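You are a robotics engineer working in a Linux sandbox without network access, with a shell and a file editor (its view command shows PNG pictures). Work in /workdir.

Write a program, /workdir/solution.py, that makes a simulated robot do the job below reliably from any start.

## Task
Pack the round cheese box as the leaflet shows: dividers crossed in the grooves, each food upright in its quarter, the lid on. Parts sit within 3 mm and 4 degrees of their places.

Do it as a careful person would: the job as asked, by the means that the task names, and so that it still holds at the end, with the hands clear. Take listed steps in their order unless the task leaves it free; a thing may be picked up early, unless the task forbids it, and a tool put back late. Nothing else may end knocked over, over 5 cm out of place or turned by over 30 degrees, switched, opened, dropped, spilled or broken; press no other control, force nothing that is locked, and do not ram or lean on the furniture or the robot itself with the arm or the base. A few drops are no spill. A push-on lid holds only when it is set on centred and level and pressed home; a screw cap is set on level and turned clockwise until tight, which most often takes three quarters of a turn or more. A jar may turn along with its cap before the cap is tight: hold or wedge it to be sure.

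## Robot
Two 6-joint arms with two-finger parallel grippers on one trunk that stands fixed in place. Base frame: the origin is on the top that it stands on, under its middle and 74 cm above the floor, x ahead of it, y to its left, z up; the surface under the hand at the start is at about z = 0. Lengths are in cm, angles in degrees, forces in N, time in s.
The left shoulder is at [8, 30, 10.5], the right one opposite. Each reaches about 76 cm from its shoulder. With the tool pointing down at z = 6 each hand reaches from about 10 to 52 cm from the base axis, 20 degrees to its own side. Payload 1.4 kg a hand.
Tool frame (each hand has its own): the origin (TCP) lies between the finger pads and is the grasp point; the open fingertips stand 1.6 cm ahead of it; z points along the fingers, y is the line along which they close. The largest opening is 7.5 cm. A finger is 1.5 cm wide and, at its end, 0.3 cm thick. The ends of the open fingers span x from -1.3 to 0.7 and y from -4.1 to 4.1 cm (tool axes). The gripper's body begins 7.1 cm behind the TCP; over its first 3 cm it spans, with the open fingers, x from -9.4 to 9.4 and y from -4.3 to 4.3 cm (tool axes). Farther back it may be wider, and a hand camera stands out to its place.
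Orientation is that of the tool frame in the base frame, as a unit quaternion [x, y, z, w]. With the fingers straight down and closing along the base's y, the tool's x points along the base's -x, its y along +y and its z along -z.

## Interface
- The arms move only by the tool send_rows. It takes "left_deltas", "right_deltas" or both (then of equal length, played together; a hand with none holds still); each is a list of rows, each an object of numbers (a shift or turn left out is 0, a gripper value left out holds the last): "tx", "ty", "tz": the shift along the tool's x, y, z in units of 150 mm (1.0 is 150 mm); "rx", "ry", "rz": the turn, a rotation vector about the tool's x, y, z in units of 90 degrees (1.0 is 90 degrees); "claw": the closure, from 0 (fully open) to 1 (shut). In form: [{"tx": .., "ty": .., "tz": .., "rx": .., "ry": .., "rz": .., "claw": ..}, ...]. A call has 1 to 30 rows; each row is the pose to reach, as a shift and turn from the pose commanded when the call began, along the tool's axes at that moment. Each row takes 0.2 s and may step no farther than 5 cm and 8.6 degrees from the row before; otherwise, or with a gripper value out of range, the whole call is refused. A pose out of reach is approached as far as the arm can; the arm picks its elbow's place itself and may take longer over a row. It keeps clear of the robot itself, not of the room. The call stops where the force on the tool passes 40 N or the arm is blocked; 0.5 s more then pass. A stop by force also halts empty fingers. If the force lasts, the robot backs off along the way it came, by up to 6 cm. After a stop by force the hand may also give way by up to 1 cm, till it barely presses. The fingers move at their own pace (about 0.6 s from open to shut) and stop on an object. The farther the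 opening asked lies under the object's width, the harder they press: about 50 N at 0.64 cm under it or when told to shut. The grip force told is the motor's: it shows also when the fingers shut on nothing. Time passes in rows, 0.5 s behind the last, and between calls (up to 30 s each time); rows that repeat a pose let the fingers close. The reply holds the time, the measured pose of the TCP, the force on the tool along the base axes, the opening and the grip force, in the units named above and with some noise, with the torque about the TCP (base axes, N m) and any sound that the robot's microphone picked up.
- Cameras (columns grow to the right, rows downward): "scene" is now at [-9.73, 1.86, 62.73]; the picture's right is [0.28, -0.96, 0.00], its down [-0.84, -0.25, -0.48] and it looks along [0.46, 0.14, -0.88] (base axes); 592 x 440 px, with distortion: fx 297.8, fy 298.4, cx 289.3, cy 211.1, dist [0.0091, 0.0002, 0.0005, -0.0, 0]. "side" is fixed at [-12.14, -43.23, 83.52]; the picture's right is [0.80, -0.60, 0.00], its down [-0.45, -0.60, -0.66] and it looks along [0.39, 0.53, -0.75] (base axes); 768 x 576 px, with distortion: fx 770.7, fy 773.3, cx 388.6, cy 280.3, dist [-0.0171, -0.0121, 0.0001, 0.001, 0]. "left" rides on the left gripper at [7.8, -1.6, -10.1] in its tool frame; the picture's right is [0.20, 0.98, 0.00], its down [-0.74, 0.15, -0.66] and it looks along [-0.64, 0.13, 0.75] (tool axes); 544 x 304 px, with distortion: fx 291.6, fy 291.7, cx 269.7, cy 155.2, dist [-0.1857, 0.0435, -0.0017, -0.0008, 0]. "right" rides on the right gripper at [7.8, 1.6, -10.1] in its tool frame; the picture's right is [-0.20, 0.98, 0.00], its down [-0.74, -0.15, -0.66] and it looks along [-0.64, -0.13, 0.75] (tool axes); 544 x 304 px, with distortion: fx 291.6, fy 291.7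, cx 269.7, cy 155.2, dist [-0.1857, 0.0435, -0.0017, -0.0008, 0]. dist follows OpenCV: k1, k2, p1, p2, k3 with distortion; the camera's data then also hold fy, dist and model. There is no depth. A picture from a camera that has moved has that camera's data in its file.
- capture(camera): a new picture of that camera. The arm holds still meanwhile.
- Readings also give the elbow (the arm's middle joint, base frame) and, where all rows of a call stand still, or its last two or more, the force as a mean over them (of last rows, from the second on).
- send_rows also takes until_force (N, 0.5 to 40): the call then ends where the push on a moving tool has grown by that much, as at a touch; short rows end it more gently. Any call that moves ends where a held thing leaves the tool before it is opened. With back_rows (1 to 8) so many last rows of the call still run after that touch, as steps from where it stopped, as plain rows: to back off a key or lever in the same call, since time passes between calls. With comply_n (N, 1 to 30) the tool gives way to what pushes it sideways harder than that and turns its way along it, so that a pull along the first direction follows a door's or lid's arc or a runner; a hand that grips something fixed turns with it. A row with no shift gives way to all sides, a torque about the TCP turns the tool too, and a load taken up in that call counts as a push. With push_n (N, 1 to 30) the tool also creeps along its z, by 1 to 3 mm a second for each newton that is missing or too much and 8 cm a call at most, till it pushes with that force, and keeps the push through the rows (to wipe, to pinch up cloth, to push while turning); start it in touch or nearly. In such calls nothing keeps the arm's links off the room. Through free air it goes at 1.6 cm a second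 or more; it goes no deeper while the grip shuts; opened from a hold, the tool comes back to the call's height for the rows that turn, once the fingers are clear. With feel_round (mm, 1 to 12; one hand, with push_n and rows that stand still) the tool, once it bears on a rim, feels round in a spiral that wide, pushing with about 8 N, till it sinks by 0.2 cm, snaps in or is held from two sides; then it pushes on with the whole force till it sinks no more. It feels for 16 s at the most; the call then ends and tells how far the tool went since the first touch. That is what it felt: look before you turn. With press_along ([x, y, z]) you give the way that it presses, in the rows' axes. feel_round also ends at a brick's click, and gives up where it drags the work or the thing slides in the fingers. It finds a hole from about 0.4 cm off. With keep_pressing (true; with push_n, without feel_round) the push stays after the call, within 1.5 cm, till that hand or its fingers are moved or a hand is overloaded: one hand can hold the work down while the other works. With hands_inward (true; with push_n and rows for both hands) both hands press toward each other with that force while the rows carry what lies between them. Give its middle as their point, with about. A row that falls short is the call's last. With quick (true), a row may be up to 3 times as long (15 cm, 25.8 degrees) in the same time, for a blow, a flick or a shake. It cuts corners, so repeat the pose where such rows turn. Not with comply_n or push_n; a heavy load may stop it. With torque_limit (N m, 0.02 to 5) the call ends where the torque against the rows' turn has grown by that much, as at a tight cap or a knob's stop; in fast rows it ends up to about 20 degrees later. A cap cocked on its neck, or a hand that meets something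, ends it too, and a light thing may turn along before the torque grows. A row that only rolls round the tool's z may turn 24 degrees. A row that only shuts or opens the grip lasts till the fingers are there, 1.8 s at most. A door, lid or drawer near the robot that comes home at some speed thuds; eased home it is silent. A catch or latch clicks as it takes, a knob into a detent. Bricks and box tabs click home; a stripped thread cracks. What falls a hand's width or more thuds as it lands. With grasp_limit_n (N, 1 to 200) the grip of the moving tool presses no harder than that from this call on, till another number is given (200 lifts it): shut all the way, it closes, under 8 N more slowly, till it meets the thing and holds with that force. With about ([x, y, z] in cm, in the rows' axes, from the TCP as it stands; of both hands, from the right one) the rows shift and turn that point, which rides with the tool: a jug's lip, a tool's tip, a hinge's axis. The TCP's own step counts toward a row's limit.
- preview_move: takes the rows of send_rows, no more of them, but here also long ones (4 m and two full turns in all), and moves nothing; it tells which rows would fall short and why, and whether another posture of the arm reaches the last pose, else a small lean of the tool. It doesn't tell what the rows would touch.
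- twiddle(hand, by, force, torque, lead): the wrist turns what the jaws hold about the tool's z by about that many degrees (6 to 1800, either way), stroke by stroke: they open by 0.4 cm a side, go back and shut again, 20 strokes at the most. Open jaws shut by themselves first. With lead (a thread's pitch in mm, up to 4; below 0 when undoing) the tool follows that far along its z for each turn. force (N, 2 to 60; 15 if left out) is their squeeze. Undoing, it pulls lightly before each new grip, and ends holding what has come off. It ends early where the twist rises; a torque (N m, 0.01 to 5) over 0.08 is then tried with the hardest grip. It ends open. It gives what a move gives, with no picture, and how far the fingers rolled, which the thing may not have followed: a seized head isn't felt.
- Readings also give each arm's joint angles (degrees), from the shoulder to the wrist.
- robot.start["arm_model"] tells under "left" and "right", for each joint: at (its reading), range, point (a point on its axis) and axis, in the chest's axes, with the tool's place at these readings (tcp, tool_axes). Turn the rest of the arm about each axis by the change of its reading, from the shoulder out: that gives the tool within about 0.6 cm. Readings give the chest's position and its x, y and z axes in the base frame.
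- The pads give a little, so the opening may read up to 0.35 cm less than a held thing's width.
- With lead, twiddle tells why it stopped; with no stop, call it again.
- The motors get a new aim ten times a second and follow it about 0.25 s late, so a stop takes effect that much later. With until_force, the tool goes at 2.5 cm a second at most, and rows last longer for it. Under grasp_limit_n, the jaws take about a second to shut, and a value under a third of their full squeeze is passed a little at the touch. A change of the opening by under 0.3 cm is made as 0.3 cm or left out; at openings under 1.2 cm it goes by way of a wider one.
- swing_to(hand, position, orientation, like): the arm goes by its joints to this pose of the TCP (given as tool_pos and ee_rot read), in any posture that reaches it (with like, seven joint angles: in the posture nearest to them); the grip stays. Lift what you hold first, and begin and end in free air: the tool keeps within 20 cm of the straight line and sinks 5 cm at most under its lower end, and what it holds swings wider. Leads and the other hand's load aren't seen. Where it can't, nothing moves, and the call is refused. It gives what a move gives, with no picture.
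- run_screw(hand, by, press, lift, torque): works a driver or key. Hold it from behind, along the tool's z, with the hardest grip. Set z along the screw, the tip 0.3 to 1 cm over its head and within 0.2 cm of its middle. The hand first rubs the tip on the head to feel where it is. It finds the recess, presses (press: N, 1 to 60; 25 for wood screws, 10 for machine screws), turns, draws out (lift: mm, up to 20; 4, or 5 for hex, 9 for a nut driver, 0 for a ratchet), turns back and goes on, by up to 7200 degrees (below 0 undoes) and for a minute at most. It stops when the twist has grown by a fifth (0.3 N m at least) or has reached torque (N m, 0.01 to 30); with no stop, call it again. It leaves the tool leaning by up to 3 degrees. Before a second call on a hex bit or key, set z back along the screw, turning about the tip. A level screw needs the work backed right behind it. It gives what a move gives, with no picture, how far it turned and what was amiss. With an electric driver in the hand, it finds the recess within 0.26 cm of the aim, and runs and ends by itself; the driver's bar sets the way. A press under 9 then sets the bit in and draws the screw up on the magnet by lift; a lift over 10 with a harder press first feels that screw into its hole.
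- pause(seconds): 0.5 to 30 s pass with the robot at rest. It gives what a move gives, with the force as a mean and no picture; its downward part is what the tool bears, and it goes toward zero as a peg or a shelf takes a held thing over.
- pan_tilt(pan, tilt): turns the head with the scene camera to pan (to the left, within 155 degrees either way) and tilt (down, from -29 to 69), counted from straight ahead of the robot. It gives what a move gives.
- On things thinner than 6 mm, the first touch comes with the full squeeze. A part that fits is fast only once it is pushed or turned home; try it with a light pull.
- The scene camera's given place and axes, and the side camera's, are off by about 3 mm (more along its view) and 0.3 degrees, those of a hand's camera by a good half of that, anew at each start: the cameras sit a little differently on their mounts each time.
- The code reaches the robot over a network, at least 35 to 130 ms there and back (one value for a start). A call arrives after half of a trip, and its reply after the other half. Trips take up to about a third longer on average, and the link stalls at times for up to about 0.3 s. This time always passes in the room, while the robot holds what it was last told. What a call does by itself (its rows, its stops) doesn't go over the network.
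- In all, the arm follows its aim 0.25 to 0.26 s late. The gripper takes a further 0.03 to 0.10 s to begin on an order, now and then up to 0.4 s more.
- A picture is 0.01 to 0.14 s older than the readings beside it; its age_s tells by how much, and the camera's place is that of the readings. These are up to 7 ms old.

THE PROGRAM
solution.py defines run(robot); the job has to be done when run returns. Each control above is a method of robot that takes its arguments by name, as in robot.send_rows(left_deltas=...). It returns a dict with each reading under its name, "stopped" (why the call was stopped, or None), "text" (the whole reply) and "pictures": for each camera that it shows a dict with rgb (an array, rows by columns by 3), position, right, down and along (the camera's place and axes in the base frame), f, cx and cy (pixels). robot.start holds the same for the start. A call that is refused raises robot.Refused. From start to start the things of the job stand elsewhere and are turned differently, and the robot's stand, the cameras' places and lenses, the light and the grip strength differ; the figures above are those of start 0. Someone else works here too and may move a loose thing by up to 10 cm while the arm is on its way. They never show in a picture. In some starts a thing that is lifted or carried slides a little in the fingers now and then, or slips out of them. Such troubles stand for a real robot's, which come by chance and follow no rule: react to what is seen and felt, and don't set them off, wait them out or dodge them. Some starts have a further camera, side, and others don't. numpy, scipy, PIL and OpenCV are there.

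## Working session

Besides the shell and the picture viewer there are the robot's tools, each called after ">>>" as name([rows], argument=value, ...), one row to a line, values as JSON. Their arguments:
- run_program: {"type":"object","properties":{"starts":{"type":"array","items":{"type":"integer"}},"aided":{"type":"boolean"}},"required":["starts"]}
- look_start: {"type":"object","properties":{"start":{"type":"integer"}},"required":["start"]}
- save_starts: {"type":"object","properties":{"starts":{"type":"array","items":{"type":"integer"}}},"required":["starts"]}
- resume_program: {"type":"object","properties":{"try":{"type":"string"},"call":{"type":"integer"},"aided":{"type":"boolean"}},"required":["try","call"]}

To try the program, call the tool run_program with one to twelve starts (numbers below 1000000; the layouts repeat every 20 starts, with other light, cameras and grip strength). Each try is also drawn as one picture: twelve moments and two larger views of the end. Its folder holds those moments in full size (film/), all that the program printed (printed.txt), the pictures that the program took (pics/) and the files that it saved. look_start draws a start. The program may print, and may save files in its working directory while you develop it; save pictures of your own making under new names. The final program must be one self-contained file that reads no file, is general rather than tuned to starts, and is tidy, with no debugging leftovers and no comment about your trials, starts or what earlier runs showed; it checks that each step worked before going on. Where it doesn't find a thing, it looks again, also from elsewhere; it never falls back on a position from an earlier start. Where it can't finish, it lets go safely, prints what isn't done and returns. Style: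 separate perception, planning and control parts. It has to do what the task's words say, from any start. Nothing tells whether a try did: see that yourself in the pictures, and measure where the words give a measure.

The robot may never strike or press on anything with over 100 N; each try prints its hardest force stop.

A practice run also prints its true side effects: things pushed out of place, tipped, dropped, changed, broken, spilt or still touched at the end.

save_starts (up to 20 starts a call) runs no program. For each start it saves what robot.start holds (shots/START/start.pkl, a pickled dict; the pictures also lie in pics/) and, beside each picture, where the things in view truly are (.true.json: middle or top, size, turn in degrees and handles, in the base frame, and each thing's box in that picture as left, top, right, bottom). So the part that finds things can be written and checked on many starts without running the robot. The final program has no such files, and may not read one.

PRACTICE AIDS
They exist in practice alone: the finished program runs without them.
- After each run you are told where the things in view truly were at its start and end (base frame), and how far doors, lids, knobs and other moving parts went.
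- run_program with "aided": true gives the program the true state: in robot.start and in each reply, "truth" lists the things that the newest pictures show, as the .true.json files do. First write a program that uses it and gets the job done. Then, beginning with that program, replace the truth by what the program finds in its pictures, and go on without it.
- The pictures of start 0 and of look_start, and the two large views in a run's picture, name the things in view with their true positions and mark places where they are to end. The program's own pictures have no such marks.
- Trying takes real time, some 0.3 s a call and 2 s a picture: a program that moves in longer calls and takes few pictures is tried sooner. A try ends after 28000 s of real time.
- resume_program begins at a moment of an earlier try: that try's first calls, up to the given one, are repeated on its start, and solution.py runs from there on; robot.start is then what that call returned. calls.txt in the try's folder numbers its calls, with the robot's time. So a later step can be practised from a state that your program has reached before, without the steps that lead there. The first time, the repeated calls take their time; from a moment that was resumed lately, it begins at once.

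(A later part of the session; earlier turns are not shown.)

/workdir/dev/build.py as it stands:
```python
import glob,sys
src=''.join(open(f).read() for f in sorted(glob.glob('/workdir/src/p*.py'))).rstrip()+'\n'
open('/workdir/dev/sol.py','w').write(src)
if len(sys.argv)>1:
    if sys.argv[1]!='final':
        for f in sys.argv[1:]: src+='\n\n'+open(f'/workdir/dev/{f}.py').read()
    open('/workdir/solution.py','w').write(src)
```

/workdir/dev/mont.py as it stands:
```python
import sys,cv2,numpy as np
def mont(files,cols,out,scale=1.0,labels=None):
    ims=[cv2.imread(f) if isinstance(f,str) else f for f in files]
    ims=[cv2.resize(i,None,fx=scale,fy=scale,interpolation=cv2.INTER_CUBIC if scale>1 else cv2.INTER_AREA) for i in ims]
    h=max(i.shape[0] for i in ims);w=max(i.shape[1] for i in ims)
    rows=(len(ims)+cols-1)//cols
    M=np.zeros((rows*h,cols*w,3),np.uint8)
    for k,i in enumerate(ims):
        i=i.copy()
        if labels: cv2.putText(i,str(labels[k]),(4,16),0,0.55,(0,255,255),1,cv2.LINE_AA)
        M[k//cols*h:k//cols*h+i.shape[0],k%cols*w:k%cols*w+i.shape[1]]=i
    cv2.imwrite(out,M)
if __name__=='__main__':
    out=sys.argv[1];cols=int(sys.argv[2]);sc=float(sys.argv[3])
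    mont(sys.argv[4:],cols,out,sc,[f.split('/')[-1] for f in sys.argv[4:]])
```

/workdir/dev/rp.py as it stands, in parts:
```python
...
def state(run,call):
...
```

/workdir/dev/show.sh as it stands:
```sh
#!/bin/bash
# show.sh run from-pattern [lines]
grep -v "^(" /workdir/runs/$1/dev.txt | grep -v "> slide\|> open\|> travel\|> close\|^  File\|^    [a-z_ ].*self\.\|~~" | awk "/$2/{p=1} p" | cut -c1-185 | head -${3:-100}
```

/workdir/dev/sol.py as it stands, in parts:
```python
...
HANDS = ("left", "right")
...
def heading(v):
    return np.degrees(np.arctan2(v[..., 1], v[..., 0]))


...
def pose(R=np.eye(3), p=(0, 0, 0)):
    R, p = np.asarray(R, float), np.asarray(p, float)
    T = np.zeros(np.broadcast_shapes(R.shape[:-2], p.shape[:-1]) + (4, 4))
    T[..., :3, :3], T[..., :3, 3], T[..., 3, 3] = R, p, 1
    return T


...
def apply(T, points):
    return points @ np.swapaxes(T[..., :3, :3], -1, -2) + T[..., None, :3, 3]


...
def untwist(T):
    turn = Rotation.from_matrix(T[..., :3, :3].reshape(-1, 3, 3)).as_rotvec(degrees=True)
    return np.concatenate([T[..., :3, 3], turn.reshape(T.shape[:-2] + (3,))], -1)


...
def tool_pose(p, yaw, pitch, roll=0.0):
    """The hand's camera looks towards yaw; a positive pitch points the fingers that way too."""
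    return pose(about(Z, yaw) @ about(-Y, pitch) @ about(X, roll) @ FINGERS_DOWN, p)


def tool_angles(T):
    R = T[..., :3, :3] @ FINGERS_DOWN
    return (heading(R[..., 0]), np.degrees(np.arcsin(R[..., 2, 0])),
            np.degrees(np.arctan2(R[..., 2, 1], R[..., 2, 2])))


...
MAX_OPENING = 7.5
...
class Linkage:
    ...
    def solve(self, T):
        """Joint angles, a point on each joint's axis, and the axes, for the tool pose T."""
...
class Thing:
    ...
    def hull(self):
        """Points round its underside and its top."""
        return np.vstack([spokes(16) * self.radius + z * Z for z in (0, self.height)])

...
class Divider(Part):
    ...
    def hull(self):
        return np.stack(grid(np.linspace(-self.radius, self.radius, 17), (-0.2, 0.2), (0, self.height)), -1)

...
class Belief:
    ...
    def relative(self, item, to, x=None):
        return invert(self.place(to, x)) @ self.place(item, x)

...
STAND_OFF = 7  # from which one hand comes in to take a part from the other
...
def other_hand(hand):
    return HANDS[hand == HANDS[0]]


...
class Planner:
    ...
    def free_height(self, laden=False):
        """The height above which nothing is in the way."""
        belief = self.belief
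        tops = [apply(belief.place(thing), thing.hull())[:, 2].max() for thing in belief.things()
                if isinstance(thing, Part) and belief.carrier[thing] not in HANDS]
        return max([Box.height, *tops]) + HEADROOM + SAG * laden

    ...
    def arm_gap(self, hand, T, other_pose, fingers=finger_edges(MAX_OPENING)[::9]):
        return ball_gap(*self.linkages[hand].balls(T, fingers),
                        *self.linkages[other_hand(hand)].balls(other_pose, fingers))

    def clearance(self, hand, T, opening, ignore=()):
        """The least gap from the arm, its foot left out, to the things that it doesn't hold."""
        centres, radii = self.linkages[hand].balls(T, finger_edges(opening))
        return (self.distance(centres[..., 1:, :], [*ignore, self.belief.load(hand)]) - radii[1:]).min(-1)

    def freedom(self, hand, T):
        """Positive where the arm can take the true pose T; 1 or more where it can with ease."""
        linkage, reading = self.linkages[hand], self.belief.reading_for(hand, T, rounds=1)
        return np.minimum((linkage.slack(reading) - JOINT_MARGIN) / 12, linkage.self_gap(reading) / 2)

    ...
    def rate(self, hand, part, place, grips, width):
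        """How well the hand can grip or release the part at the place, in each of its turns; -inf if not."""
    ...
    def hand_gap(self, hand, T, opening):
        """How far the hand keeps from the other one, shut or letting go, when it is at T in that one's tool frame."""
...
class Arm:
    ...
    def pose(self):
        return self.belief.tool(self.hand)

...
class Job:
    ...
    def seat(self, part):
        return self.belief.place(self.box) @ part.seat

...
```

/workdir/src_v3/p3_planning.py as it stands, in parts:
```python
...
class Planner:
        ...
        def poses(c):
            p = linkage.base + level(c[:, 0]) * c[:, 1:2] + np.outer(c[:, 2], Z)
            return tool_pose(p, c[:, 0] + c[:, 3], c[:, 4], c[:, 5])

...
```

```bash
cd /workdir/dev; ./show.sh 020_start105 "pack B" 400 | grep -v "obs \|2 rows" | head -64; echo ------; ./show.sh 020_start104 SABOTAGE 400 | grep -v "obs box\|obs leaf\|2 rows" | head -120 | cut -c1-170
```

```text
 > pack B
  > pick B
    #101 t236 l 21 rows   rd [30.32 51.55 14.60]y29.2 p23.4 r-1.6 F [-0 -1 1] w 7.5 0.1  
    #102 t240 l 21 rows   rd [-7.07 68.12 15.07]y107.8 p21.2 r-1.3 F [0 -1 -0] w 7.5 0.0  
   > take B right [-3.52 0.00 3.61]y0.0 p35.0 r0.0  4.849647705231559
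     #103 t246 r 26 rows  0.0 rd [44.68 -17.10 9.20]y94.7 p34.9 r-2.4 F [-2 -0 -0] w 7.5 0.0  
    PIC 39 right #104
     #105 t248 r 4 rows  0.6799999999999999 rd [44.85 -17.37 7.07]y95.0 p34.3 r-2.6 F [-6 1 -1] w 5.4 0.0  
    PIC 40 right #106
    > settle [45.68 -17.07 6.96]y94.6 p35.0 r-0.1 0.25
      settled [-0.02 0.06 -0.04] [-0.1 0.0 -0.5]
     #107 t251 r 7 rows   rd [44.89 -17.26 4.10]y94.3 p34.4 r-2.3 F [-0 0 1] w 2.4 0.0  
    > settle [45.69 -17.07 3.96]y94.6 p35.0 r-0.1 0.13
      settled [-0.05 -0.01 -0.11] [-0.0 0.1 0.4]
     #109 t255 r 7 rows {'grasp_limit_n': 40} 1.0 rd [44.78 -17.40 4.01]y94.5 p34.6 r-2.2 F [-0 0 -1] w 0.34 35.4  
     #110 t255 r 1 rows   rd [44.78 -17.40 4.01]y94.5 p34.6 r-2.2 F [-1 1 0] w 0.34 35.1  
   #111 t257 r 7 rows   rd [44.59 -17.44 9.70]y94.2 p34.6 r-1.9 F [0 -0 -2] w 0.34 34.8  
   SABOTAGE B 0 6 9 [45.18 -13.63 8.20]
   #113 t259 r 1 rows   rd [44.66 -17.42 9.87]y94.4 p34.6 r-2.0 F [-0 -0 -1] w 1.14 0.1  
   #114 t261 r 4 rows  1.0 rd [44.67 -17.44 9.87]y94.4 p34.6 r-2.1 F [0 1 -0] w 0.0 22.7  
   SETBACK the held thing left the tool (sabotage)
> work
 > withdraw
 > survey
   #115 t267 r 26 rows   rd [29.60 -30.78 30.56]y-2.7 p52.9 r1.4 F [0 1 2] w 0.0 23.0  
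  PIC 41 scene #116
    LOCATE B [46.70 -12.59 2.42][-0.65 -0.16 0.74] est [19.96 16.55 2.41] tilt42.4 yaw19.2 err [-1.30 1.44 -5.88] tilt180
 > pack B
  > pick B
   > examine B
    PIC 42 scene #117
     #118 t274 r 18 rows  0.0 rd [40.83 -7.22 14.34]y-39.4 p16.9 r3.8 F [-3 -1 -1] w 7.5 0.1  
    PIC 43 right #119
     #120 t278 r 16 rows  0.0 rd [41.09 -13.91 13.56]y33.4 p6.8 r-3.1 F [-4 -1 -3] w 7.5 0.1  
     #121 t282 r 15 rows  0.0 rd [45.44 -17.25 12.60]y92.0 p10.1 r-2.9 F [-0 0 1] w 7.5 0.0  
    PIC 44 right #122
     #123 t285 r 10 rows  0.0 rd [42.02 -17.44 14.45]y56.9 p12.0 r-2.4 F [2 0 2] w 7.5 0.0  
    PIC 45 right #124
     #125 t289 r 15 rows  0.0 rd [39.53 -11.37 14.55]y-3.5 p14.8 r1.1 F [1 0 1] w 7.5 0.1  
    PIC 46 right #126
      LOCATE B [48.34 -13.37 1.13][-0.96 -0.09 0.26] est [20.45 18.27 1.13] tilt74.6 yaw15.2 err [-0.82 3.17 -7.17] tilt180
     #127 t296 r 13 rows  0.0 rd [41.54 -18.00 10.50]y40.0 p27.8 r-1.4 F [2 1 0] w 7.5 0.1  
    PIC 47 right #128
   > take B right [1.60 0.71 2.00]y180.0 p-0.0 r106.0  7.286758362018002
     #129 t300 r 16 rows  0.0 rd [43.02 -13.62 10.78]y-30.9 p6.6 r13.0 F [-8 -4 -3] w 7.5 0.1  
     #130 t304 r 15 rows  0.0 rd [47.53 -12.00 9.67]y-86.8 p0.1 r3.9 F [-1 0 -0] w 7.5 0.1  
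    PIC 48 right #131
     #132 t306 r 7 rows  0.2533333333333333 rd [48.04 -11.98 4.85]y-87.4 p-0.1 r4.5 F [1 0 1] w 5.67 0.1  
    PIC 49 right #133
    > settle [48.45 -11.80 4.11]y-85.3 p-0.1 r1.0 0.15000000000000002
      settled [0.02 0.03 0.16] [-0.2 0.1 0.1]
     #135 t310 r 7 rows   rd [48.12 -12.00 2.34]y-87.2 p-0.0 r4.5 F [2 0 4] w 5.67 0.1  
    > settle [48.48 -11.80 1.54]y-85.3 p-0.1 r1.0 0.13
      settled [-0.03 0.02 0.37] [-0.0 0.2 -0.1]
     #143 t324 r 7 rows {'grasp_limit_n': 12} 1.0 rd [48.60 -11.75 2.23]y-87.4 p-0.9 r5.8 F [2 1 7] w 0.65 37.3  
     #144 t324 r 1 rows   rd [48.60 -11.75 2.23]y-87.4 p-0.9 r5.8 F [2 -0 6] w 0.65 36.8  
    SETBACK the fingers did not get hold of the divider with its notch down
> work
 > withdraw
   #146 t328 r 11 rows   rd [50.06 -11.63 9.28]y-87.9 p-1.4 r8.2 F [7 1 1] w 5.61 0.0  
 > survey
   #147 t334 r 25 rows   rd [29.71 -30.63 30.51]y-3.5 p53.1 r2.4 F [-0 -0 -1] w 5.61 0.1  
  PIC 50 scene #148
    LOCATE B [51.23 -13.50 3.00][-0.71 0.00 0.70] est [20.12 21.25 3.00] tilt45.4 yaw12.6 err [-1.14 6.16 -5.30] tilt180
------
     SABOTAGE A 1 14 23 [33.33 6.37 11.45]
     #36 t96 r 1 rows   rd [32.53 3.69 13.64]y81.7 p23.3 r-2.0 F [1 -0 1] w 1.12 0.1  
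     #37 t98 r 4 rows  1.0 rd [32.54 3.70 13.67]y81.5 p23.3 r-2.0 F [-1 -1 -1] w 0.0 2.0  
     SETBACK the held thing left the tool (sabotage)
> work
 > withdraw
 > survey
  PIC 13 scene #39
    obs A ok n90 q0.96 c0.82 off [-0.01 -0.15 -0.03] [-0.4 -0.5 0.2] est [8.81 8.52 2.31] tilt80.5 yaw-29.6 err [-0.72 1.77 -9.18] tilt2
    obs A ok n90 q0.96 c0.82 off [-0.01 -0.15 -0.03] [-0.4 -0.5 0.2] est [8.81 8.52 2.31] tilt80.5 yaw-29.6 err [-0.72 1.77 -9.18] tilt2
    LOCATE A [35.16 6.81 2.31][-0.79 0.59 0.16] est [8.81 8.52 2.31] tilt80.5 yaw-29.6 err [-0.72 1.77 -9.18] tilt2
 > pack A
  > pick A
   > examine A
    PIC 14 scene #40
     #41 t112 l 25 rows  0.0 rd [36.77 50.07 13.17]y-8.7 p9.8 r2.6 F [4 3 2] w 7.5 0.1  
     #42 t118 l 24 rows  0.0 rd [35.17 10.67 12.42]y-110.0 p6.6 r-1.7 F [-1 1 -1] w 7.5 0.0  
    PIC 15 left #43
     #44 t122 l 17 rows  0.0 rd [30.49 8.80 12.52]y-34.1 p1.0 r0.8 F [4 -2 1] w 7.5 0.0  
     #45 t126 l 16 rows  0.0 rd [30.93 3.95 12.00]y29.4 p7.5 r0.7 F [0 1 0] w 7.5 0.0  
    PIC 16 left #46
     #47 t129 l 10 rows  0.0 rd [28.43 6.63 13.94]y-5.7 p7.5 r-0.5 F [1 -2 1] w 7.5 0.0  
    PIC 17 left #48
     #49 t133 l 15 rows  0.0 rd [31.21 12.38 13.86]y-65.3 p11.4 r-2.1 F [2 -2 1] w 7.5 0.1  
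    PIC 18 left #50
      obs A ok n70 q0.97 c0.85 off [-0.02 0.06 -0.01] [0.9 0.4 0.0] est [8.37 10.02 0.20] tilt84.8 yaw-29.1 err [-1.17 3.28 -11.29] tilt2
      obs A ok n70 q0.97 c0.85 off [-0.02 0.06 -0.01] [0.9 0.4 0.0] est [8.37 10.02 0.20] tilt84.8 yaw-29.1 err [-1.17 3.28 -11.29] tilt2
      LOCATE A [36.68 7.08 0.19][-0.80 0.59 0.09] est [8.37 10.02 0.20] tilt84.8 yaw-29.1 err [-1.17 3.28 -11.29] tilt2
     #51 t141 l 13 rows  0.0 rd [28.83 8.81 8.79]y-18.7 p23.3 r-0.4 F [1 -0 -0] w 7.5 0.1  
    PIC 19 left #52
      obs A ok n65 q0.77 c0.78 off [0.01 0.04 -0.06] [0.3 -0.0 -0.2] est [8.37 10.00 0.25] tilt85.0 yaw-29.0 err [-1.17 3.26 -11.25] tilt2
   > take A left [1.60 1.35 2.20]y180.0 p-0.0 r90.0  7.529690059748264
     #53 t146 l 20 rows  0.0 rd [35.80 5.56 9.21]y53.0 p-2.6 r5.8 F [-3 1 -1] w 7.5 0.0  
    PIC 20 left #54
      obs A ok n83 q0.95 c0.77 off [0.07 0.01 0.08] [0.0 0.0 -0.1] est [8.37 9.95 0.28] tilt85.0 yaw-28.8 err [-1.17 3.22 -11.22] tilt2
     #55 t148 l 8 rows  0.2533333333333333 rd [35.27 5.78 3.15]y52.7 p-2.7 r5.9 F [-0 -0 1] w 5.59 0.1  
    PIC 21 left #56
      obs A ok n90 q0.91 c0.87 off [0.10 -0.03 -0.01] [0.1 -0.2 0.0] est [8.38 9.96 0.27] tilt85.1 yaw-28.9 err [-1.16 3.23 -11.23] tilt2
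    > settle [35.88 5.65 2.98]y54.1 p-0.2 r4.9 0.15000000000000002
      settled [0.06 -0.03 0.23] [0.1 0.0 -0.3]
     #57 t150 l 4 rows   rd [35.27 5.80 2.00]y52.3 p-2.8 r5.8 F [3 -2 5] w 5.59 0.1  
    > settle [35.79 5.72 1.60]y54.1 p-0.2 r4.9 0.13
      settled [0.04 -0.10 0.39] [0.4 0.1 0.1]
     #65 t162 l 7 rows {'grasp_limit_n': 12} 1.0 rd [36.17 4.91 2.05]y52.7 p-3.4 r2.7 F [0 -0 7] w 0.0 0.4  
     #66 t163 l 1 rows   rd [36.17 4.91 2.05]y52.7 p-3.4 r2.7 F [1 -1 8] w 0.0 0.1  
    SETBACK the fingers did not get hold of the divider with its notch up
> work
 > withdraw
   #68 t167 l 10 rows   rd [36.25 4.89 8.27]y52.7 p-3.5 r2.9 F [-1 -0 -0] w 5.62 0.1  
 > survey
  PIC 22 scene #71
    obs A ok n88 q0.94 c0.72 off [-0.12 0.22 0.29] [4.1 2.6 -0.1] est [8.23 9.09 0.61] tilt81.7 yaw-30.4 err [-1.31 2.35 -10.89] tilt2
    obs A ok n88 q0.94 c0.72 off [-0.12 0.22 0.29] [4.1 2.6 -0.1] est [8.23 9.09 0.61] tilt81.7 yaw-30.4 err [-1.31 2.35 -10.89] tilt2
    LOCATE A [35.79 7.29 0.60][-0.78 0.60 0.14] est [8.23 9.09 0.61] tilt81.7 yaw-30.4 err [-1.31 2.35 -10.89] tilt2
 > pack A
  > pick A
   > examine A
    PIC 23 scene #72
     #73 t186 l 25 rows  0.0 rd [35.46 51.59 13.29]y-8.6 p12.1 r1.4 F [-3 -3 -3] w 7.5 0.1  
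     #74 t192 l 24 rows  0.0 rd [36.26 13.34 12.22]y-108.9 p12.1 r-1.7 F [0 0 -0] w 7.5 0.2  
    PIC 24 left #75
     #76 t196 l 17 rows  0.0 rd [30.33 9.64 12.49]y-33.0 p1.2 r1.1 F [-3 2 -2] w 7.5 0.1  
     #77 t200 l 16 rows  0.0 rd [29.68 2.78 11.76]y30.7 p12.6 r1.1 F [-0 1 -0] w 7.5 0.1  
    PIC 25 left #78
    PIC 26 left #80
     #81 t207 l 13 rows  0.0 rd [31.79 12.86 12.20]y-63.7 p11.8 r-1.9 F [1 -1 0] w 7.5 0.0  
    PIC 27 left #82
      obs A ok n51 q0.99 c0.86 off [0.00 -0.08 -0.11] [-0.1 -0.2 -0.5] est [8.02 9.37 0.15] tilt85.2 yaw-30.3 err [-1.52 2.64 -11.35] tilt2
      obs A ok n51 q0.99 c0.86 off [0.00 -0.08 -0.11] [-0.1 -0.2 -0.5] est [8.02 9.37 0.15] tilt85.2 yaw-30.3 err [-1.52 2.64 -11.35] tilt2
      LOCATE A [36.07 7.47 0.14][-0.79 0.61 0.08] est [8.02 9.37 0.15] tilt85.2 yaw-30.3 err [-1.52 2.64 -11.35] tilt2
     #83 t214 l 13 rows  0.0 rd [28.17 9.24 8.73]y-18.8 p23.1 r-0.4 F [2 -0 1] w 7.5 0.0  
    PIC 28 left #84
      obs A ok n55 q0.73 c0.80 off [0.06 0.03 -0.08] [0.3 0.1 -0.2] est [8.04 9.31 0.24] tilt85.2 yaw-29.9 err [-1.50 2.58 -11.26] tilt2
   > take A left [1.83 1.33 2.20]y-10.0 p-0.0 r-90.0  7.547393332196767
     #85 t221 l 28 rows  0.0 rd [35.14 5.77 8.78]y-129.7 p-7.5 r-6.9 F [-1 2 -1] w 7.5 0.0  
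    PIC 29 left #86
      obs A ok n72 q0.89 c0.84 off [-0.00 0.13 0.09] [-0.2 -0.1 -0.2] est [8.00 9.24 0.33] tilt84.9 yaw-30.0 err [-1.54 2.50 -11.17] tilt2
     #87 t224 l 8 rows  0.2533333333333333 rd [34.68 6.22 2.69]y-129.5 p-7.4 r-6.9 F [-0 -0 2] w 5.71 0.1  
    PIC 30 left #88
      obs A ok n74 q0.88 c0.89 off [-0.01 0.05 0.00] [0.0 -0.2 -0.1] est [8.00 9.23 0.34] tilt84.9 yaw-30.1 err [-1.54 2.50 -11.16] tilt2
    > settle [35.03 5.91 3.02]y-128.1 p-9.7 r-5.2 0.15000000000000002
      settled [0.04 -0.00 0.02] [-0.2 -0.1 -0.4]
     #89 t225 l 4 rows   rd [34.61 6.25 1.73]y-129.7 p-7.5 r-6.9 F [2 -2 4] w 5.7 0.0  
    > settle [34.94 5.98 1.66]y-128.1 p-9.7 r-5.2 0.13
      settled [0.08 -0.01 0.39] [-0.2 0.4 -0.1]
     #97 t237 l 7 rows {'grasp_limit_n': 12} 1.0 rd [35.87 5.72 1.74]y-130.6 p-9.0 r-3.9 F [-0 -0 6] w 0.0 38.3  
     #98 t238 l 1 rows   rd [35.86 5.72 1.74]y-130.6 p-9.0 r-3.9 F [-1 -0 6] w 0.0 38.8  
    SETBACK the fingers did not get hold of the divider with its notch up
> work
 > withdraw
   #100 t242 l 10 rows   rd [35.22 6.11 8.19]y-130.8 p-8.7 r-6.3 F [0 -0 -1] w 5.58 0.1  
 > survey
   #101 t248 l 27 rows   rd [36.45 53.10 11.11]y-8.4 p2.5 r6.2 F [5 3 1] w 5.58 0.0  
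   #102 t254 l 27 rows   rd [-6.03 68.07 14.70]y106.2 p19.5 r-1.4 F [0 1 -0] w 5.58 0.1  
  PIC 31 scene #103
    obs A ok n84 q0.97 c0.83 off [-0.10 -0.01 0.10] [1.7 0.7 0.1] est [7.86 8.28 0.72] tilt82.9 yaw-31.8 err [-1.68 1.55 -10.78] tilt2
    obs A ok n84 q0.97 c0.83 off [-0.10 -0.01 0.10] [1.7 0.7 0.1] est [7.86 8.28 0.72] tilt82.9 yaw-31.8 err [-1.68 1.55 -10.78] tilt2
    LOCATE A [35.03 7.74 0.70][-0.77 0.62 0.12] est [7.86 8.28 0.72] tilt82.9 yaw-31.8 err [-1.68 1.55 -10.78] tilt2
 > pack A
  > pick A
   > examine A
    PIC 32 scene #104
     #105 t262 l 23 rows  0.0 rd [35.74 49.73 13.54]y1.7 p10.8 r1.5 F [0 -1 -0] w 7.48 0.0  
    PIC 33 left #107
     #108 t274 l 28 rows  0.0 rd [29.70 4.06 12.60]y30.5 p7.7 r1.3 F [0 -1 -0] w 7.48 0.1  
    PIC 34 left #109
     #110 t276 l 8 rows  0.0 rd [28.70 6.45 12.51]y5.9 p7.8 r-0.2 F [1 -2 1] w 7.48 0.1  
    PIC 35 left #111
     #112 t281 l 18 rows  0.0 rd [31.04 13.29 12.31]y-63.8 p11.6 r-2.0 F [-0 -1 0] w 7.48 0.1  
    PIC 36 left #113
      obs A ok n46 q1.00 c0.86 off [-0.11 -0.03 0.03] [-0.7 -0.0 0.3] est [7.58 8.58 0.25] tilt86.7 yaw-32.8 err [-1.97 1.84 -11.25] tilt2
      obs A ok n46 q1.00 c0.86 off [-0.11 -0.03 0.03] [-0.7 -0.0 0.3] est [7.58 8.58 0.25] tilt86.7 yaw-32.8 err [-1.97 1.84 -11.25] tilt2
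      LOCATE A [35.35 7.98 0.23][-0.77 0.64 0.06] est [7.58 8.58 0.25] tilt86.7 yaw-32.8 err [-1.97 1.84 -11.25] tilt2
     #114 t288 l 13 rows  0.0 rd [27.48 9.75 8.80]y-19.1 p23.3 r-0.4 F [2 0 1] w 7.48 0.2  
    PIC 37 left #115
      obs A ok n39 q0.97 c0.84 off [0.03 0.13 0.14] [2.9 -0.1 -0.0] est [7.53 8.47 0.26] tilt89.8 yaw-32.8 err [-2.01 1.74 -11.25] tilt2
   > pull_free A
     #116 t291 l 9 rows  0.30666666666666664 rd [34.78 8.59 9.11]y-41.2 p8.9 r-2.2 F [-3 0 -1] w 5.38 0.1  
     #117 t294 l 8 rows   rd [34.80 8.42 2.56]y-41.3 p9.2 r-2.4 F [0 -0 1] w 5.38 0.0  
    > settle [35.06 8.21 2.81]y-39.8 p9.8 r-0.5 0.2
```

```bash
cd /workdir/dev; python build.py >/dev/null; cat > m1.py <<'E'
import sys,rp,sol,numpy as np
from sol import *
job,o=rp.state(sys.argv[1],int(sys.argv[2]))
B,P=job.belief,job.planner
part=[p for p in job.parts if B.carrier[p] in HANDS][0]
giver=B.carrier[part];taker=other_hand(giver)
print(part.name,giver,np.round(untwist(B.relative(giver,part)),2),np.round(tool_angles(B.relative(giver,part)),1),B.opening)
grips,turns=part.grips(),part.turns()
offers=P.offers(giver);print('offers',len(offers))
goal=job.seat(part)
onward=np.maximum(P.rate(taker,part,goal,grips.poses,grips.width).max(1),-5)
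takes=B.relative(part,giver)@turns@grips.poses[:,None]
gap=P.hand_gap(taker,takes,grips.width+part.play[1])
print('gap>0.3',(gap>0.3).sum(),'of',gap.size,gap.max(),'onward',(onward>-5).sum())
for k,turn in np.argwhere(gap>0.3)[:200:8]:
    T=offers@takes[k,turn]
    ease=np.minimum(P.freedom(taker,T),P.freedom(taker,T@pose(p=-STAND_OFF*Z)))
    able=(ease>0.6)&(np.abs(tool_angles(T)[1])<72)
    T,offer=T[able],offers[able]
    ag=P.arm_gap(taker,T,offer,np.zeros((0,3))) if len(T) else np.array([-9])
    print(k,turn,round(gap[k,turn],2),able.sum(),np.round(ag.max(),2))
E
python m1.py 020_start109 40; ./show.sh 020_start105 "pack B" 1000 | grep -v "obs \|2 rows" | grep -n "SETBACK\|> take\|LOCATE\|pass_on" | head -30
```

```text
divider with its notch up right [-3.6500e+00 -0.0000e+00  5.6900e+00  4.0000e-02  1.5862e+02  1.1000e-01] [-0.  21.4  0.1] {'left': 7.5, 'right': 0.27}
offers 915
gap>0.3 0 of 264 -2.3031139694461142 onward 129
5:   > take B right [-3.52 0.00 3.61]y0.0 p35.0 r0.0  4.849647705231559
21:   SETBACK the held thing left the tool (sabotage)
27:    LOCATE B [46.70 -12.59 2.42][-0.65 -0.16 0.74] est [19.96 16.55 2.41] tilt42.4 yaw19.2 err [-1.30 1.44 -5.88] tilt180
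41:      LOCATE B [48.34 -13.37 1.13][-0.96 -0.09 0.26] est [20.45 18.27 1.13] tilt74.6 yaw15.2 err [-0.82 3.17 -7.17] tilt180
44:   > take B right [1.60 0.71 2.00]y180.0 p-0.0 r106.0  7.286758362018002
57:    SETBACK the fingers did not get hold of the divider with its notch down
64:    LOCATE B [51.23 -13.50 3.00][-0.71 0.00 0.70] est [20.12 21.25 3.00] tilt45.4 yaw12.6 err [-1.14 6.16 -5.30] tilt180
77:      LOCATE B [49.72 -13.00 2.17][-0.09 0.03 1.00] est [19.90 19.67 2.19] tilt5.5 yaw13.4 err [-1.36 4.58 -6.12] tilt180
80:   > take B right [2.05 -0.00 0.60]y-0.0 p-20.0 r180.0  5.233522313017548
95:  > pass_on B
96:   SETBACK the divider with its notch down can't be brought to its place
102:  > pass_on B
103:   SETBACK the divider with its notch down can't be brought to its place
109:  > pass_on B
110:   SETBACK the divider with its notch down can't be brought to its place
116:  > pass_on B
117:   SETBACK the divider with its notch down can't be brought to its place
123:  > pass_on B
124:   SETBACK the divider with its notch down can't be brought to its place
130:  > pass_on B
131:   SETBACK the divider with its notch down can't be brought to its place
137:  > pass_on B
138:   SETBACK the divider with its notch down can't be brought to its place
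144:  > pass_on B
145:   SETBACK the divider with its notch down can't be brought to its place
151:  > pass_on B
152:   SETBACK the divider with its notch down can't be brought to its place
158:  > pass_on B
159:   SETBACK the divider with its notch down can't be brought to its place
165:  > pass_on B
```

```bash
cd /workdir/dev; cat mv.py; python mv.py 020_start104 3 0.8 18 19 20 21 29 30
```

```text
import sys
from mont import mont
run=sys.argv[1];ids=[]
for a in sys.argv[4:]:
    ids+=list(range(int(a.split('-')[0]),int(a.split('-')[-1])+1))
mont(['/workdir/runs/%s/v%03d.jpg'%(run,i) for i in ids],int(sys.argv[2]),'/workdir/dev/m0.png',float(sys.argv[3]),ids)
```

View /workdir/dev/m0.png

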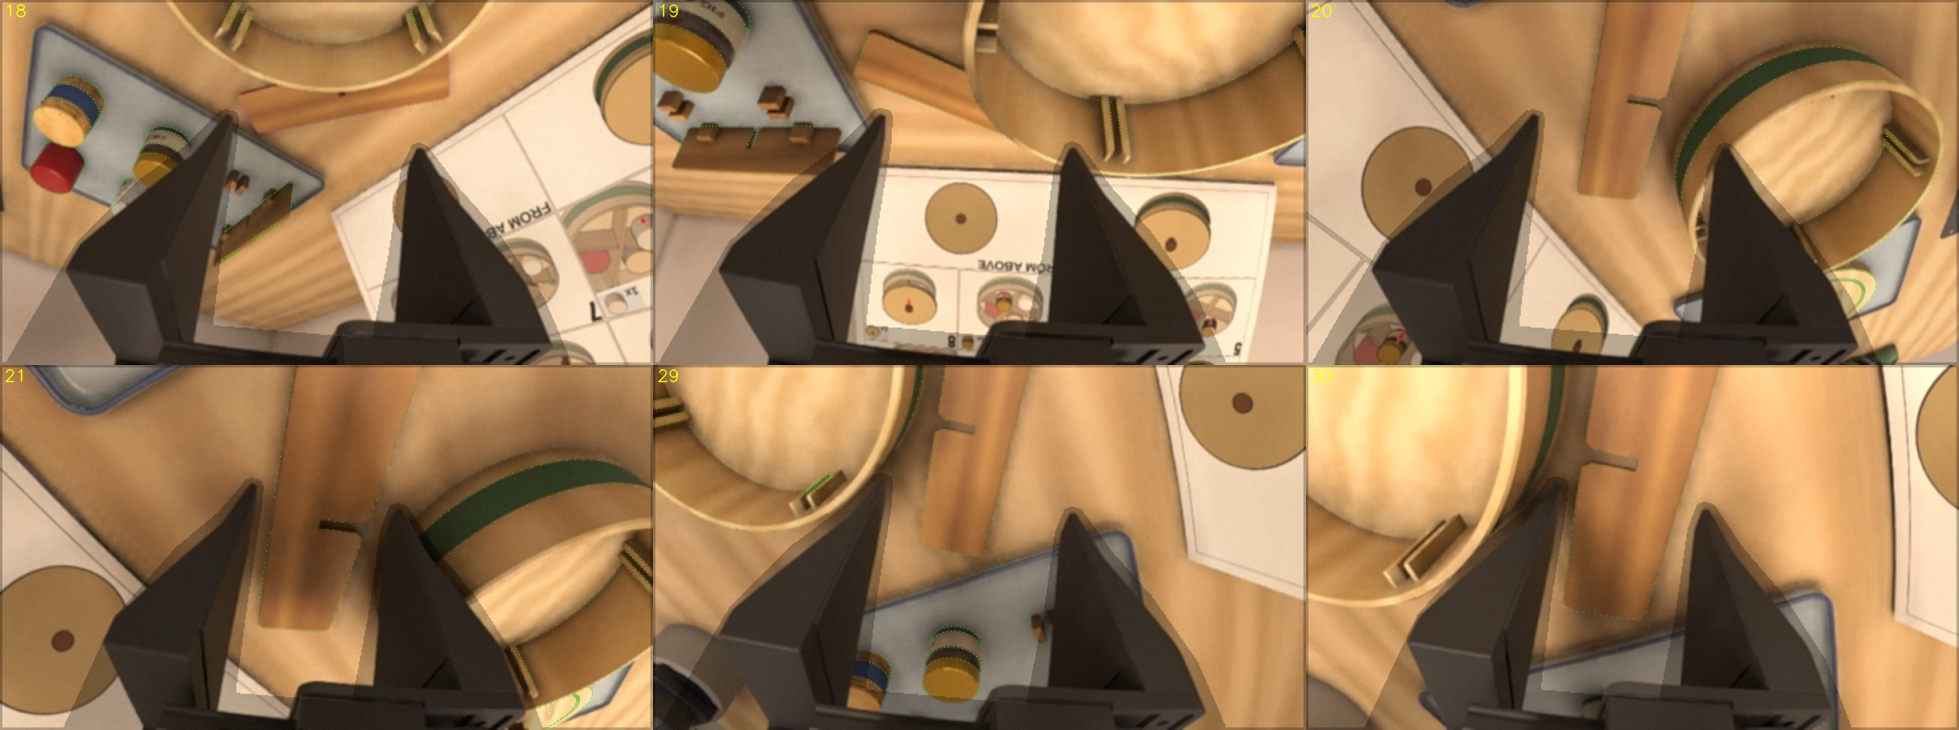

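```bash
cd /workdir/dev; ./show.sh 020_start105 "take B right .2.05" 24 | grep -v "2 rows\|obs box"; n=$(./show.sh 020_start105 "take B right .2.05" 60 | grep -B8 -m1 "pass_on" | grep -o "#[0-9]*" | tail -1 | tr -d '#'); echo $n; python m1.py 020_start105 $((n+1))
```

```text
   > take B right [2.05 -0.00 0.60]y-0.0 p-20.0 r180.0  5.233522313017548
     #160 t366 r 14 rows  0.0 rd [48.15 -11.26 9.50]y95.3 p20.2 r-8.5 F [-9 -4 -3] w 7.5 0.1  
    PIC 57 right #161
      obs B ok n51 q0.73 c0.75 off [0.24 -0.01 -0.02] [-0.0 0.1 -0.2] est [20.02 19.70 2.25] tilt174.6 yaw-165.4 err [-1.24 4.60 -6.06] tilt180
     #162 t368 r 4 rows  0.7104761904761905 rd [48.27 -11.33 7.25]y95.6 p20.2 r-8.4 F [4 2 1] w 5.1 0.1  
    PIC 58 right #163
      obs B ok n54 q0.76 c0.72 off [0.01 0.01 -0.01] [0.1 0.0 0.1] est [20.02 19.70 2.26] tilt174.7 yaw-165.4 err [-1.24 4.61 -6.05] tilt180
    > settle [49.14 -11.10 6.87]y96.3 p19.9 r-5.6 0.22142857142857142
      settled [-0.15 0.05 -0.10] [-0.0 -0.0 -0.4]
     #164 t371 r 7 rows   rd [48.65 -11.27 4.45]y95.4 p20.1 r-8.3 F [3 1 -0] w 2.1 0.1  
    > settle [49.42 -11.08 3.83]y96.3 p19.9 r-5.6 0.13
      settled [-0.08 -0.03 0.17] [-0.0 0.1 -0.0]
     #165 t373 r 7 rows {'grasp_limit_n': 40} 1.0 rd [48.54 -11.39 4.23]y95.2 p20.2 r-8.0 F [-2 0 -0] w 0.33 35.1  
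     #166 t374 r 1 rows   rd [48.54 -11.39 4.23]y95.2 p20.2 r-8.0 F [-3 -1 0] w 0.33 35.5  
   #167 t376 r 10 rows   rd [48.48 -11.38 12.74]y95.2 p20.2 r-8.0 F [-4 -1 -2] w 0.33 35.3  
  PIC 59 right #168
    obs B ok n24 q1.00 c0.97 off [0.01 0.02 0.10] [-0.1 0.8 0.1] est [19.99 19.52 10.69] tilt174.8 yaw-165.3 err [-1.27 4.42 2.38] tilt180
  PIC 60 scene #169
    obs B ok n82 q1.00 c0.95 off [-0.17 0.12 0.10] [-0.2 0.4 0.1] est [20.04 19.54 10.70] tilt174.7 yaw-165.3 err [-1.22 4.44 2.39] tilt180
  > pass_on B
   SETBACK the divider with its notch down can't be brought to its place
> work
 > withdraw
 > pack B
169
divider with its notch down right [  1.97  -0.     0.59  30.91  -0.19 177.26] [  -0.   -19.8 -179.9] {'left': 7.5, 'right': 0.33}
offers 933
gap>0.3 222 of 264 4.926562608608602 onward 107
0 0 2.44 0 -9
4 0 3.09 0 -9
8 0 3.49 0 -9
12 0 2.48 0 -9
16 0 2.92 0 -9
20 0 3.41 0 -9
24 0 2.67 0 -9
28 0 2.69 0 -9
32 0 3.77 0 -9
38 0 2.51 0 -9
42 0 2.95 0 -9
46 0 2.35 0 -9
50 0 2.38 0 -9
54 0 3.38 0 -9
61 0 2.28 0 -9
67 1 2.93 0 -9
71 1 3.39 0 -9
78 1 2.75 0 -9
86 1 2.36 0 -9
91 0 0.7 0 -9
95 0 0.56 0 -9
99 0 0.32 0 -9
106 1 3.52 0 -9
112 0 0.97 0 -9
116 0 0.68 0 -9
```

```bash
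cd /workdir/dev; ./show.sh 020_start108 "SABOTAGE" 2000 | grep -n "SETBACK\|> take\|LOCATE\|pass_on\|SABOT\|pull_free\|PACKED\|> push\|stroke" | cut -c1-150| head -40; cat ../runs/020_start108/printed.txt | head -20
```

```text
1:     SABOTAGE A 1 19 22 [32.29 8.82 10.73]
5:     SETBACK the held thing left the tool (sabotage)
13:    LOCATE A [30.04 9.48 7.85][-0.10 -0.02 1.00] est [0.43 -1.10 7.86] tilt5.6 yaw11.7 err [-0.44 -2.08 2.57] tilt20
29:      LOCATE A [31.56 9.67 6.62][-0.09 0.12 0.99] est [0.52 0.50 6.63] tilt8.3 yaw2.4 err [-0.36 -0.47 1.33] tilt20
33:   > take A left [2.19 0.00 3.85]y0.0 p15.0 r0.0  5.0171798946243324
84:   > push [31.34 7.63 4.49]y-80.7 p6.8 r0.0 5
97: PACKED A [0.00 0.00 0.00] est [0.00 0.00 2.70] tilt0.0 yaw-0.0 err [-0.00 -0.00 0.00] tilt0
102:   > take B right [-3.75 0.00 3.80]y0.0 p20.0 r0.0  4.849244514147194
124:     SABOTAGE B 1 7 25 [43.48 -12.58 11.18]
128:     SETBACK the held thing left the tool (sabotage)
136:    LOCATE B [41.46 -12.62 1.84][-0.80 0.29 0.52] est [24.25 6.68 1.81] tilt58.3 yaw-27.0 err [-0.02 0.37 -0.25] tilt121
152:      LOCATE B [41.18 -12.76 2.00][0.83 -0.17 -0.52] est [24.33 6.38 1.98] tilt121.8 yaw157.8 err [0.07 0.07 -0.08] tilt121
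156:   > take B right [1.67 0.38 2.37]y170.8 p4.1 r66.3  6.60479978158397
179:    SETBACK the fingers did not get hold of the divider with its notch down
188:    LOCATE B [39.38 -19.44 1.55][-0.68 0.44 -0.58] est [30.58 3.49 1.53] tilt125.5 yaw-43.9 err [-0.65 -0.85 0.57] tilt90
195:    LOCATE goat [26.92 -24.92 1.77][0.10 -0.01 0.99] est [33.93 -9.70 1.76] tilt5.8 err [0.16 -0.03 -0.41] tilt0
200:    LOCATE crackers [27.72 -13.05 2.42][-0.00 -0.00 1.00] est [22.37 -6.97 2.42] tilt0.1 err [0.00 -0.01 -0.06] tilt0
216:      LOCATE B [40.30 -19.92 1.06][-0.86 0.51 0.04] est [31.22 4.29 1.03] tilt87.5 yaw-40.5 err [-0.01 -0.02 0.07] tilt90
220:   > take B right [1.78 1.02 2.34]y170.1 p1.4 r82.1  7.0626845352205345
247:  > pass_on B
251:   > take B left [-4.92 0.00 4.21]y0.0 p35.0 r0.0  7
309:   > push [25.94 9.34 4.78]y9.5 p34.1 r-0.2 5
324: PACKED B [0.00 0.00 0.00] est [-0.00 -0.00 2.70] tilt0.0 yaw90.0 err [-0.12 -0.09 0.00] tilt180
Setback: the held thing left the tool (sabotage)
Setback: the held thing left the tool (sabotage)
Setback: the fingers did not get hold of the divider with its notch down
'dividers' and part in self.foods: raise _End
                                               ^^^^^^^^^^
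<run_path>._End

A 0.00/0.00/0.0 B 0.00/0.00/0.0 t397 cpu62 pics71 calls195
```

```bash
cd /workdir/dev; ./show.sh 020_start108 "take B right .1.67" 30 | grep -v "2 rows\|obs box\|obs leaf"; grep -n "take B right .1.67" ../runs/020_start108/dev.txt; python mv.py 020_start108 3 0.8 $(./show.sh 020_start108 "take B right .1.67" 60 | grep -o "PIC [0-9]*" | head -3 | cut -c5-)
```

```text
   > take B right [1.67 0.38 2.37]y170.8 p4.1 r66.3  6.60479978158397
     #110 t241 r 10 rows  0.0 rd [41.45 -13.82 9.06]y74.0 p16.1 r7.4 F [4 1 0] w 7.48 0.0  
    PIC 45 right #111
      obs B ok n79 q0.95 c0.94 off [0.06 0.01 0.04] [-0.0 1.0 -0.1] est [24.20 6.35 2.11] tilt58.2 yaw-22.0 err [-0.07 0.04 0.05] tilt121
     #112 t243 r 5 rows  0.2076190476190476 rd [40.93 -13.87 5.83]y74.6 p16.8 r7.5 F [2 1 0] w 5.89 0.0  
    PIC 46 right #113
      obs B ok n78 q0.95 c0.96 off [-0.02 -0.00 -0.01] [0.0 0.2 -0.1] est [24.19 6.36 2.11] tilt58.3 yaw-22.0 err [-0.07 0.05 0.05] tilt121
    > settle [41.28 -14.41 5.85]y76.1 p12.3 r7.9 0.19285714285714284
      settled [-0.11 -0.11 -0.08] [-0.1 0.0 0.2]
     #115 t247 r 8 rows   rd [40.67 -13.58 2.89]y74.7 p17.1 r7.1 F [3 1 3] w 5.89 0.1  
    > settle [40.83 -14.31 2.48]y76.1 p12.3 r7.9 0.13
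      settled [0.09 0.04 0.28] [0.2 -0.0 -0.1]
     #123 t256 r 7 rows {'grasp_limit_n': 12} 1.0 rd [40.88 -13.67 2.74]y75.0 p17.3 r6.7 F [-0 -1 4] w 5.22 13.4  
     #124 t256 r 1 rows   rd [40.88 -13.67 2.74]y75.0 p17.3 r6.7 F [-2 -1 5] w 5.22 14.6  
    SETBACK the fingers did not get hold of the divider with its notch down
> work
 > withdraw
   #126 t260 r 9 rows   rd [40.16 -13.85 8.12]y74.8 p15.9 r8.9 F [-2 -0 -5] w 5.92 0.0  
 > survey
   #127 t265 r 21 rows   rd [29.89 -29.76 31.46]y-2.1 p54.8 r4.1 F [-0 1 1] w 5.92 0.0  ['heard: thud']
  PIC 47 scene #128
285:   > take B right [1.67 0.38 2.37]y170.8 p4.1 r66.3  6.60479978158397
```

View /workdir/dev/m0.png

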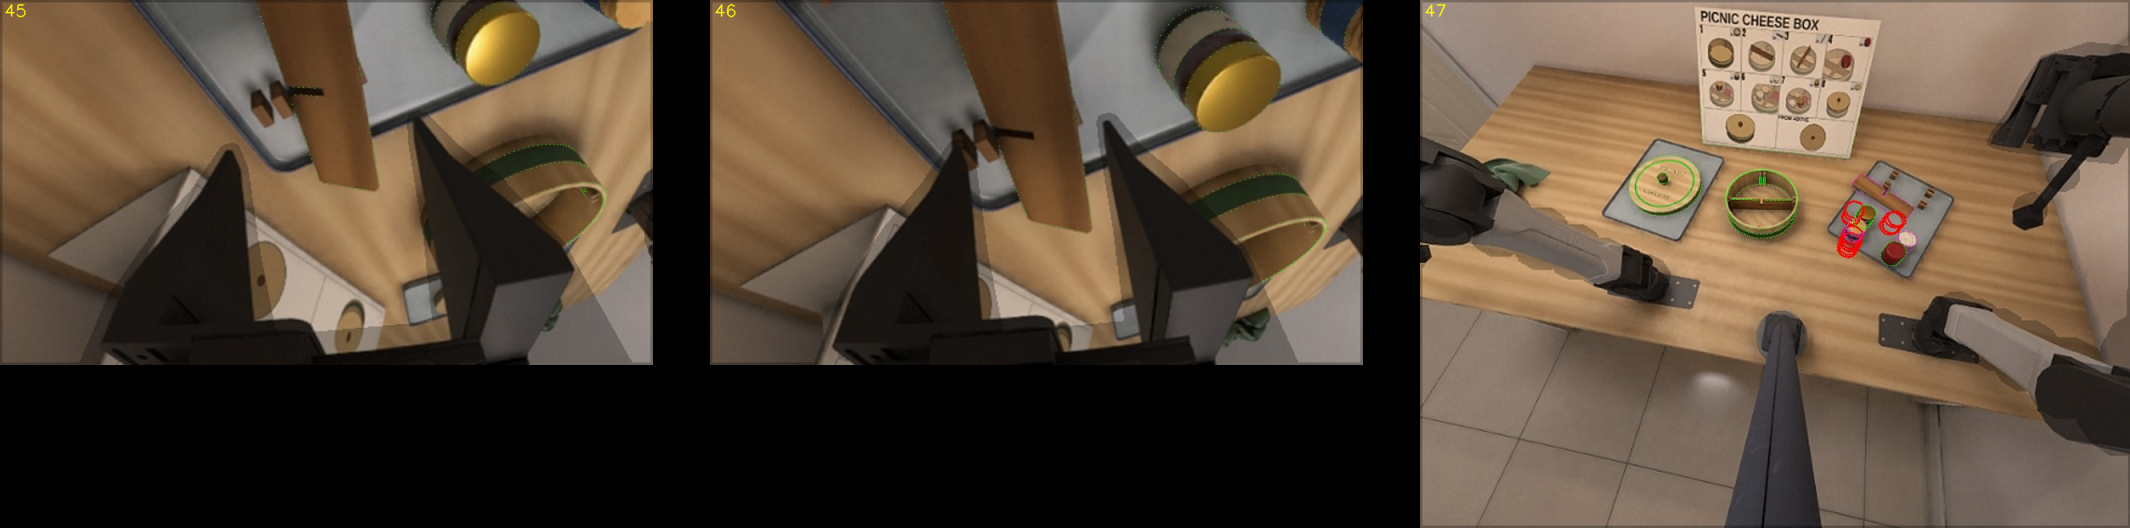

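```bash
cd /workdir/dev; cat ed.py; cat > m2.py <<'E'
import sys,rp,sol,numpy as np,time
from sol import *
job,o=rp.state('020_start105',170)
B,P=job.belief,job.planner
part=job.dividers[1];giver='right';taker='left'
rnd=np.random.default_rng(0)
def offers(self,hand,lo,hi,n):
    x, y, z, yaw, pitch, roll = rnd.uniform(lo,hi, (n, 6)).T
    spot = np.c_[x, y, z]
    T = tool_pose(spot, heading(spot - self.linkages[hand].base) + yaw, pitch, roll)
    T = T[np.minimum(self.freedom(hand, T), self.freedom(hand, T @ pose(p=-STAND_OFF * Z))) > 0.6]
    load = self.belief.load(hand)
    low = apply(T @ self.belief.relative(load, hand), load.hull())[..., 2].min(-1)
    return T[(low > self.free_height(laden=True)) & (self.clearance(hand, T, MAX_OPENING) > 2.5)]
grips,turns=part.grips(),part.turns()
takes=B.relative(part,giver)@turns@grips.poses[:,None]
for lo,hi in (((20,-12,11,-90,-20,-70),(42,12,22,90,70,70)),((20,-12,11,-120,-30,-110),(46,12,26,120,70,110))):
    t=time.time();O=offers(P,giver,lo,hi,8000);print('offers',len(O),time.time()-t)
    gap=P.hand_gap(taker,takes,grips.width+part.play[1]);n=0
    for k,turn in np.argwhere(gap>0.3)[::6]:
        T=O@takes[k,turn]
        ease=np.minimum(P.freedom(taker,T),P.freedom(taker,T@pose(p=-STAND_OFF*Z)))
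        able=(ease>0.6)
        T,offer=T[able],O[able]
        if not len(T): continue
        ag=np.minimum(P.arm_gap(taker,T,offer,np.zeros((0,3))),P.clearance(taker,T,MAX_OPENING))
        j=ag.argmax()
        print(k,turn,np.round(tool_angles(grips.poses[k])[1]),round(gap[k,turn],2),able.sum(),(ag>2.2).sum(),np.round(offer[j,:3,3]),np.round(P.linkages[giver].solve(offer[j])[0]),np.round(P.linkages[taker].solve(T[j])[0]))
E
python m2.py | cut -c1-170 | head -50
```

```text
class F:
    def __init__(s,n):
        import glob
        s.p=glob.glob(f'/workdir/src/p{n}*.py')[0] if isinstance(n,int) else n;s.s=open(s.p).read()
    def rep(s,a,b):
        assert s.s.count(a)==1,(a,s.s.count(a));s.s=s.s.replace(a,b);s.save();return s
    def between(s,a,b,new):
        assert s.s.count(a)==1,(a,s.s.count(a))
        i=s.s.index(a);j=s.s.index(b,i+1) if b else len(s.s);s.s=s.s[:i]+new+s.s[j:];s.save();return s
    def save(s): open(s.p,'w').write(s.s)
offers 1369 0.7221112251281738
offers 1110 0.5072133541107178
9 0 35.0 3.9 1 1 [41.  1. 22.] [ 23.  10. 108. -18.  45.  89.] [-21. -12. 135. -32. -37. -99.]
21 0 40.0 3.82 3 3 [41. -5. 23.] [ 18.   4. 130. -54.  33.  97.] [-26.  -5. 119. -17. -42. -79.]
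41 0 30.0 2.72 1 1 [41.  1. 22.] [ 23.  10. 108. -18.  45.  89.] [-19.  -6. 132. -35. -43. -99.]
53 0 35.0 3.1 1 1 [41.  1. 22.] [ 23.  10. 108. -18.  45.  89.] [-20.  -8. 133. -33. -38. -99.]
63 0 30.0 2.41 1 1 [41.  1. 22.] [ 23.  10. 108. -18.  45.  89.] [-19.  -4. 131. -36. -43. -99.]
96 0 30.0 0.53 1 1 [38.  4. 19.] [ 28.  14. 108. -15.  48.  91.] [ -13.    2.  136.  -44.  -42. -104.]
119 0 35.0 0.77 2 2 [41.  1. 22.] [ 23.  10. 108. -18.  45.  89.] [-16.   7. 121. -36. -41. -99.]
```

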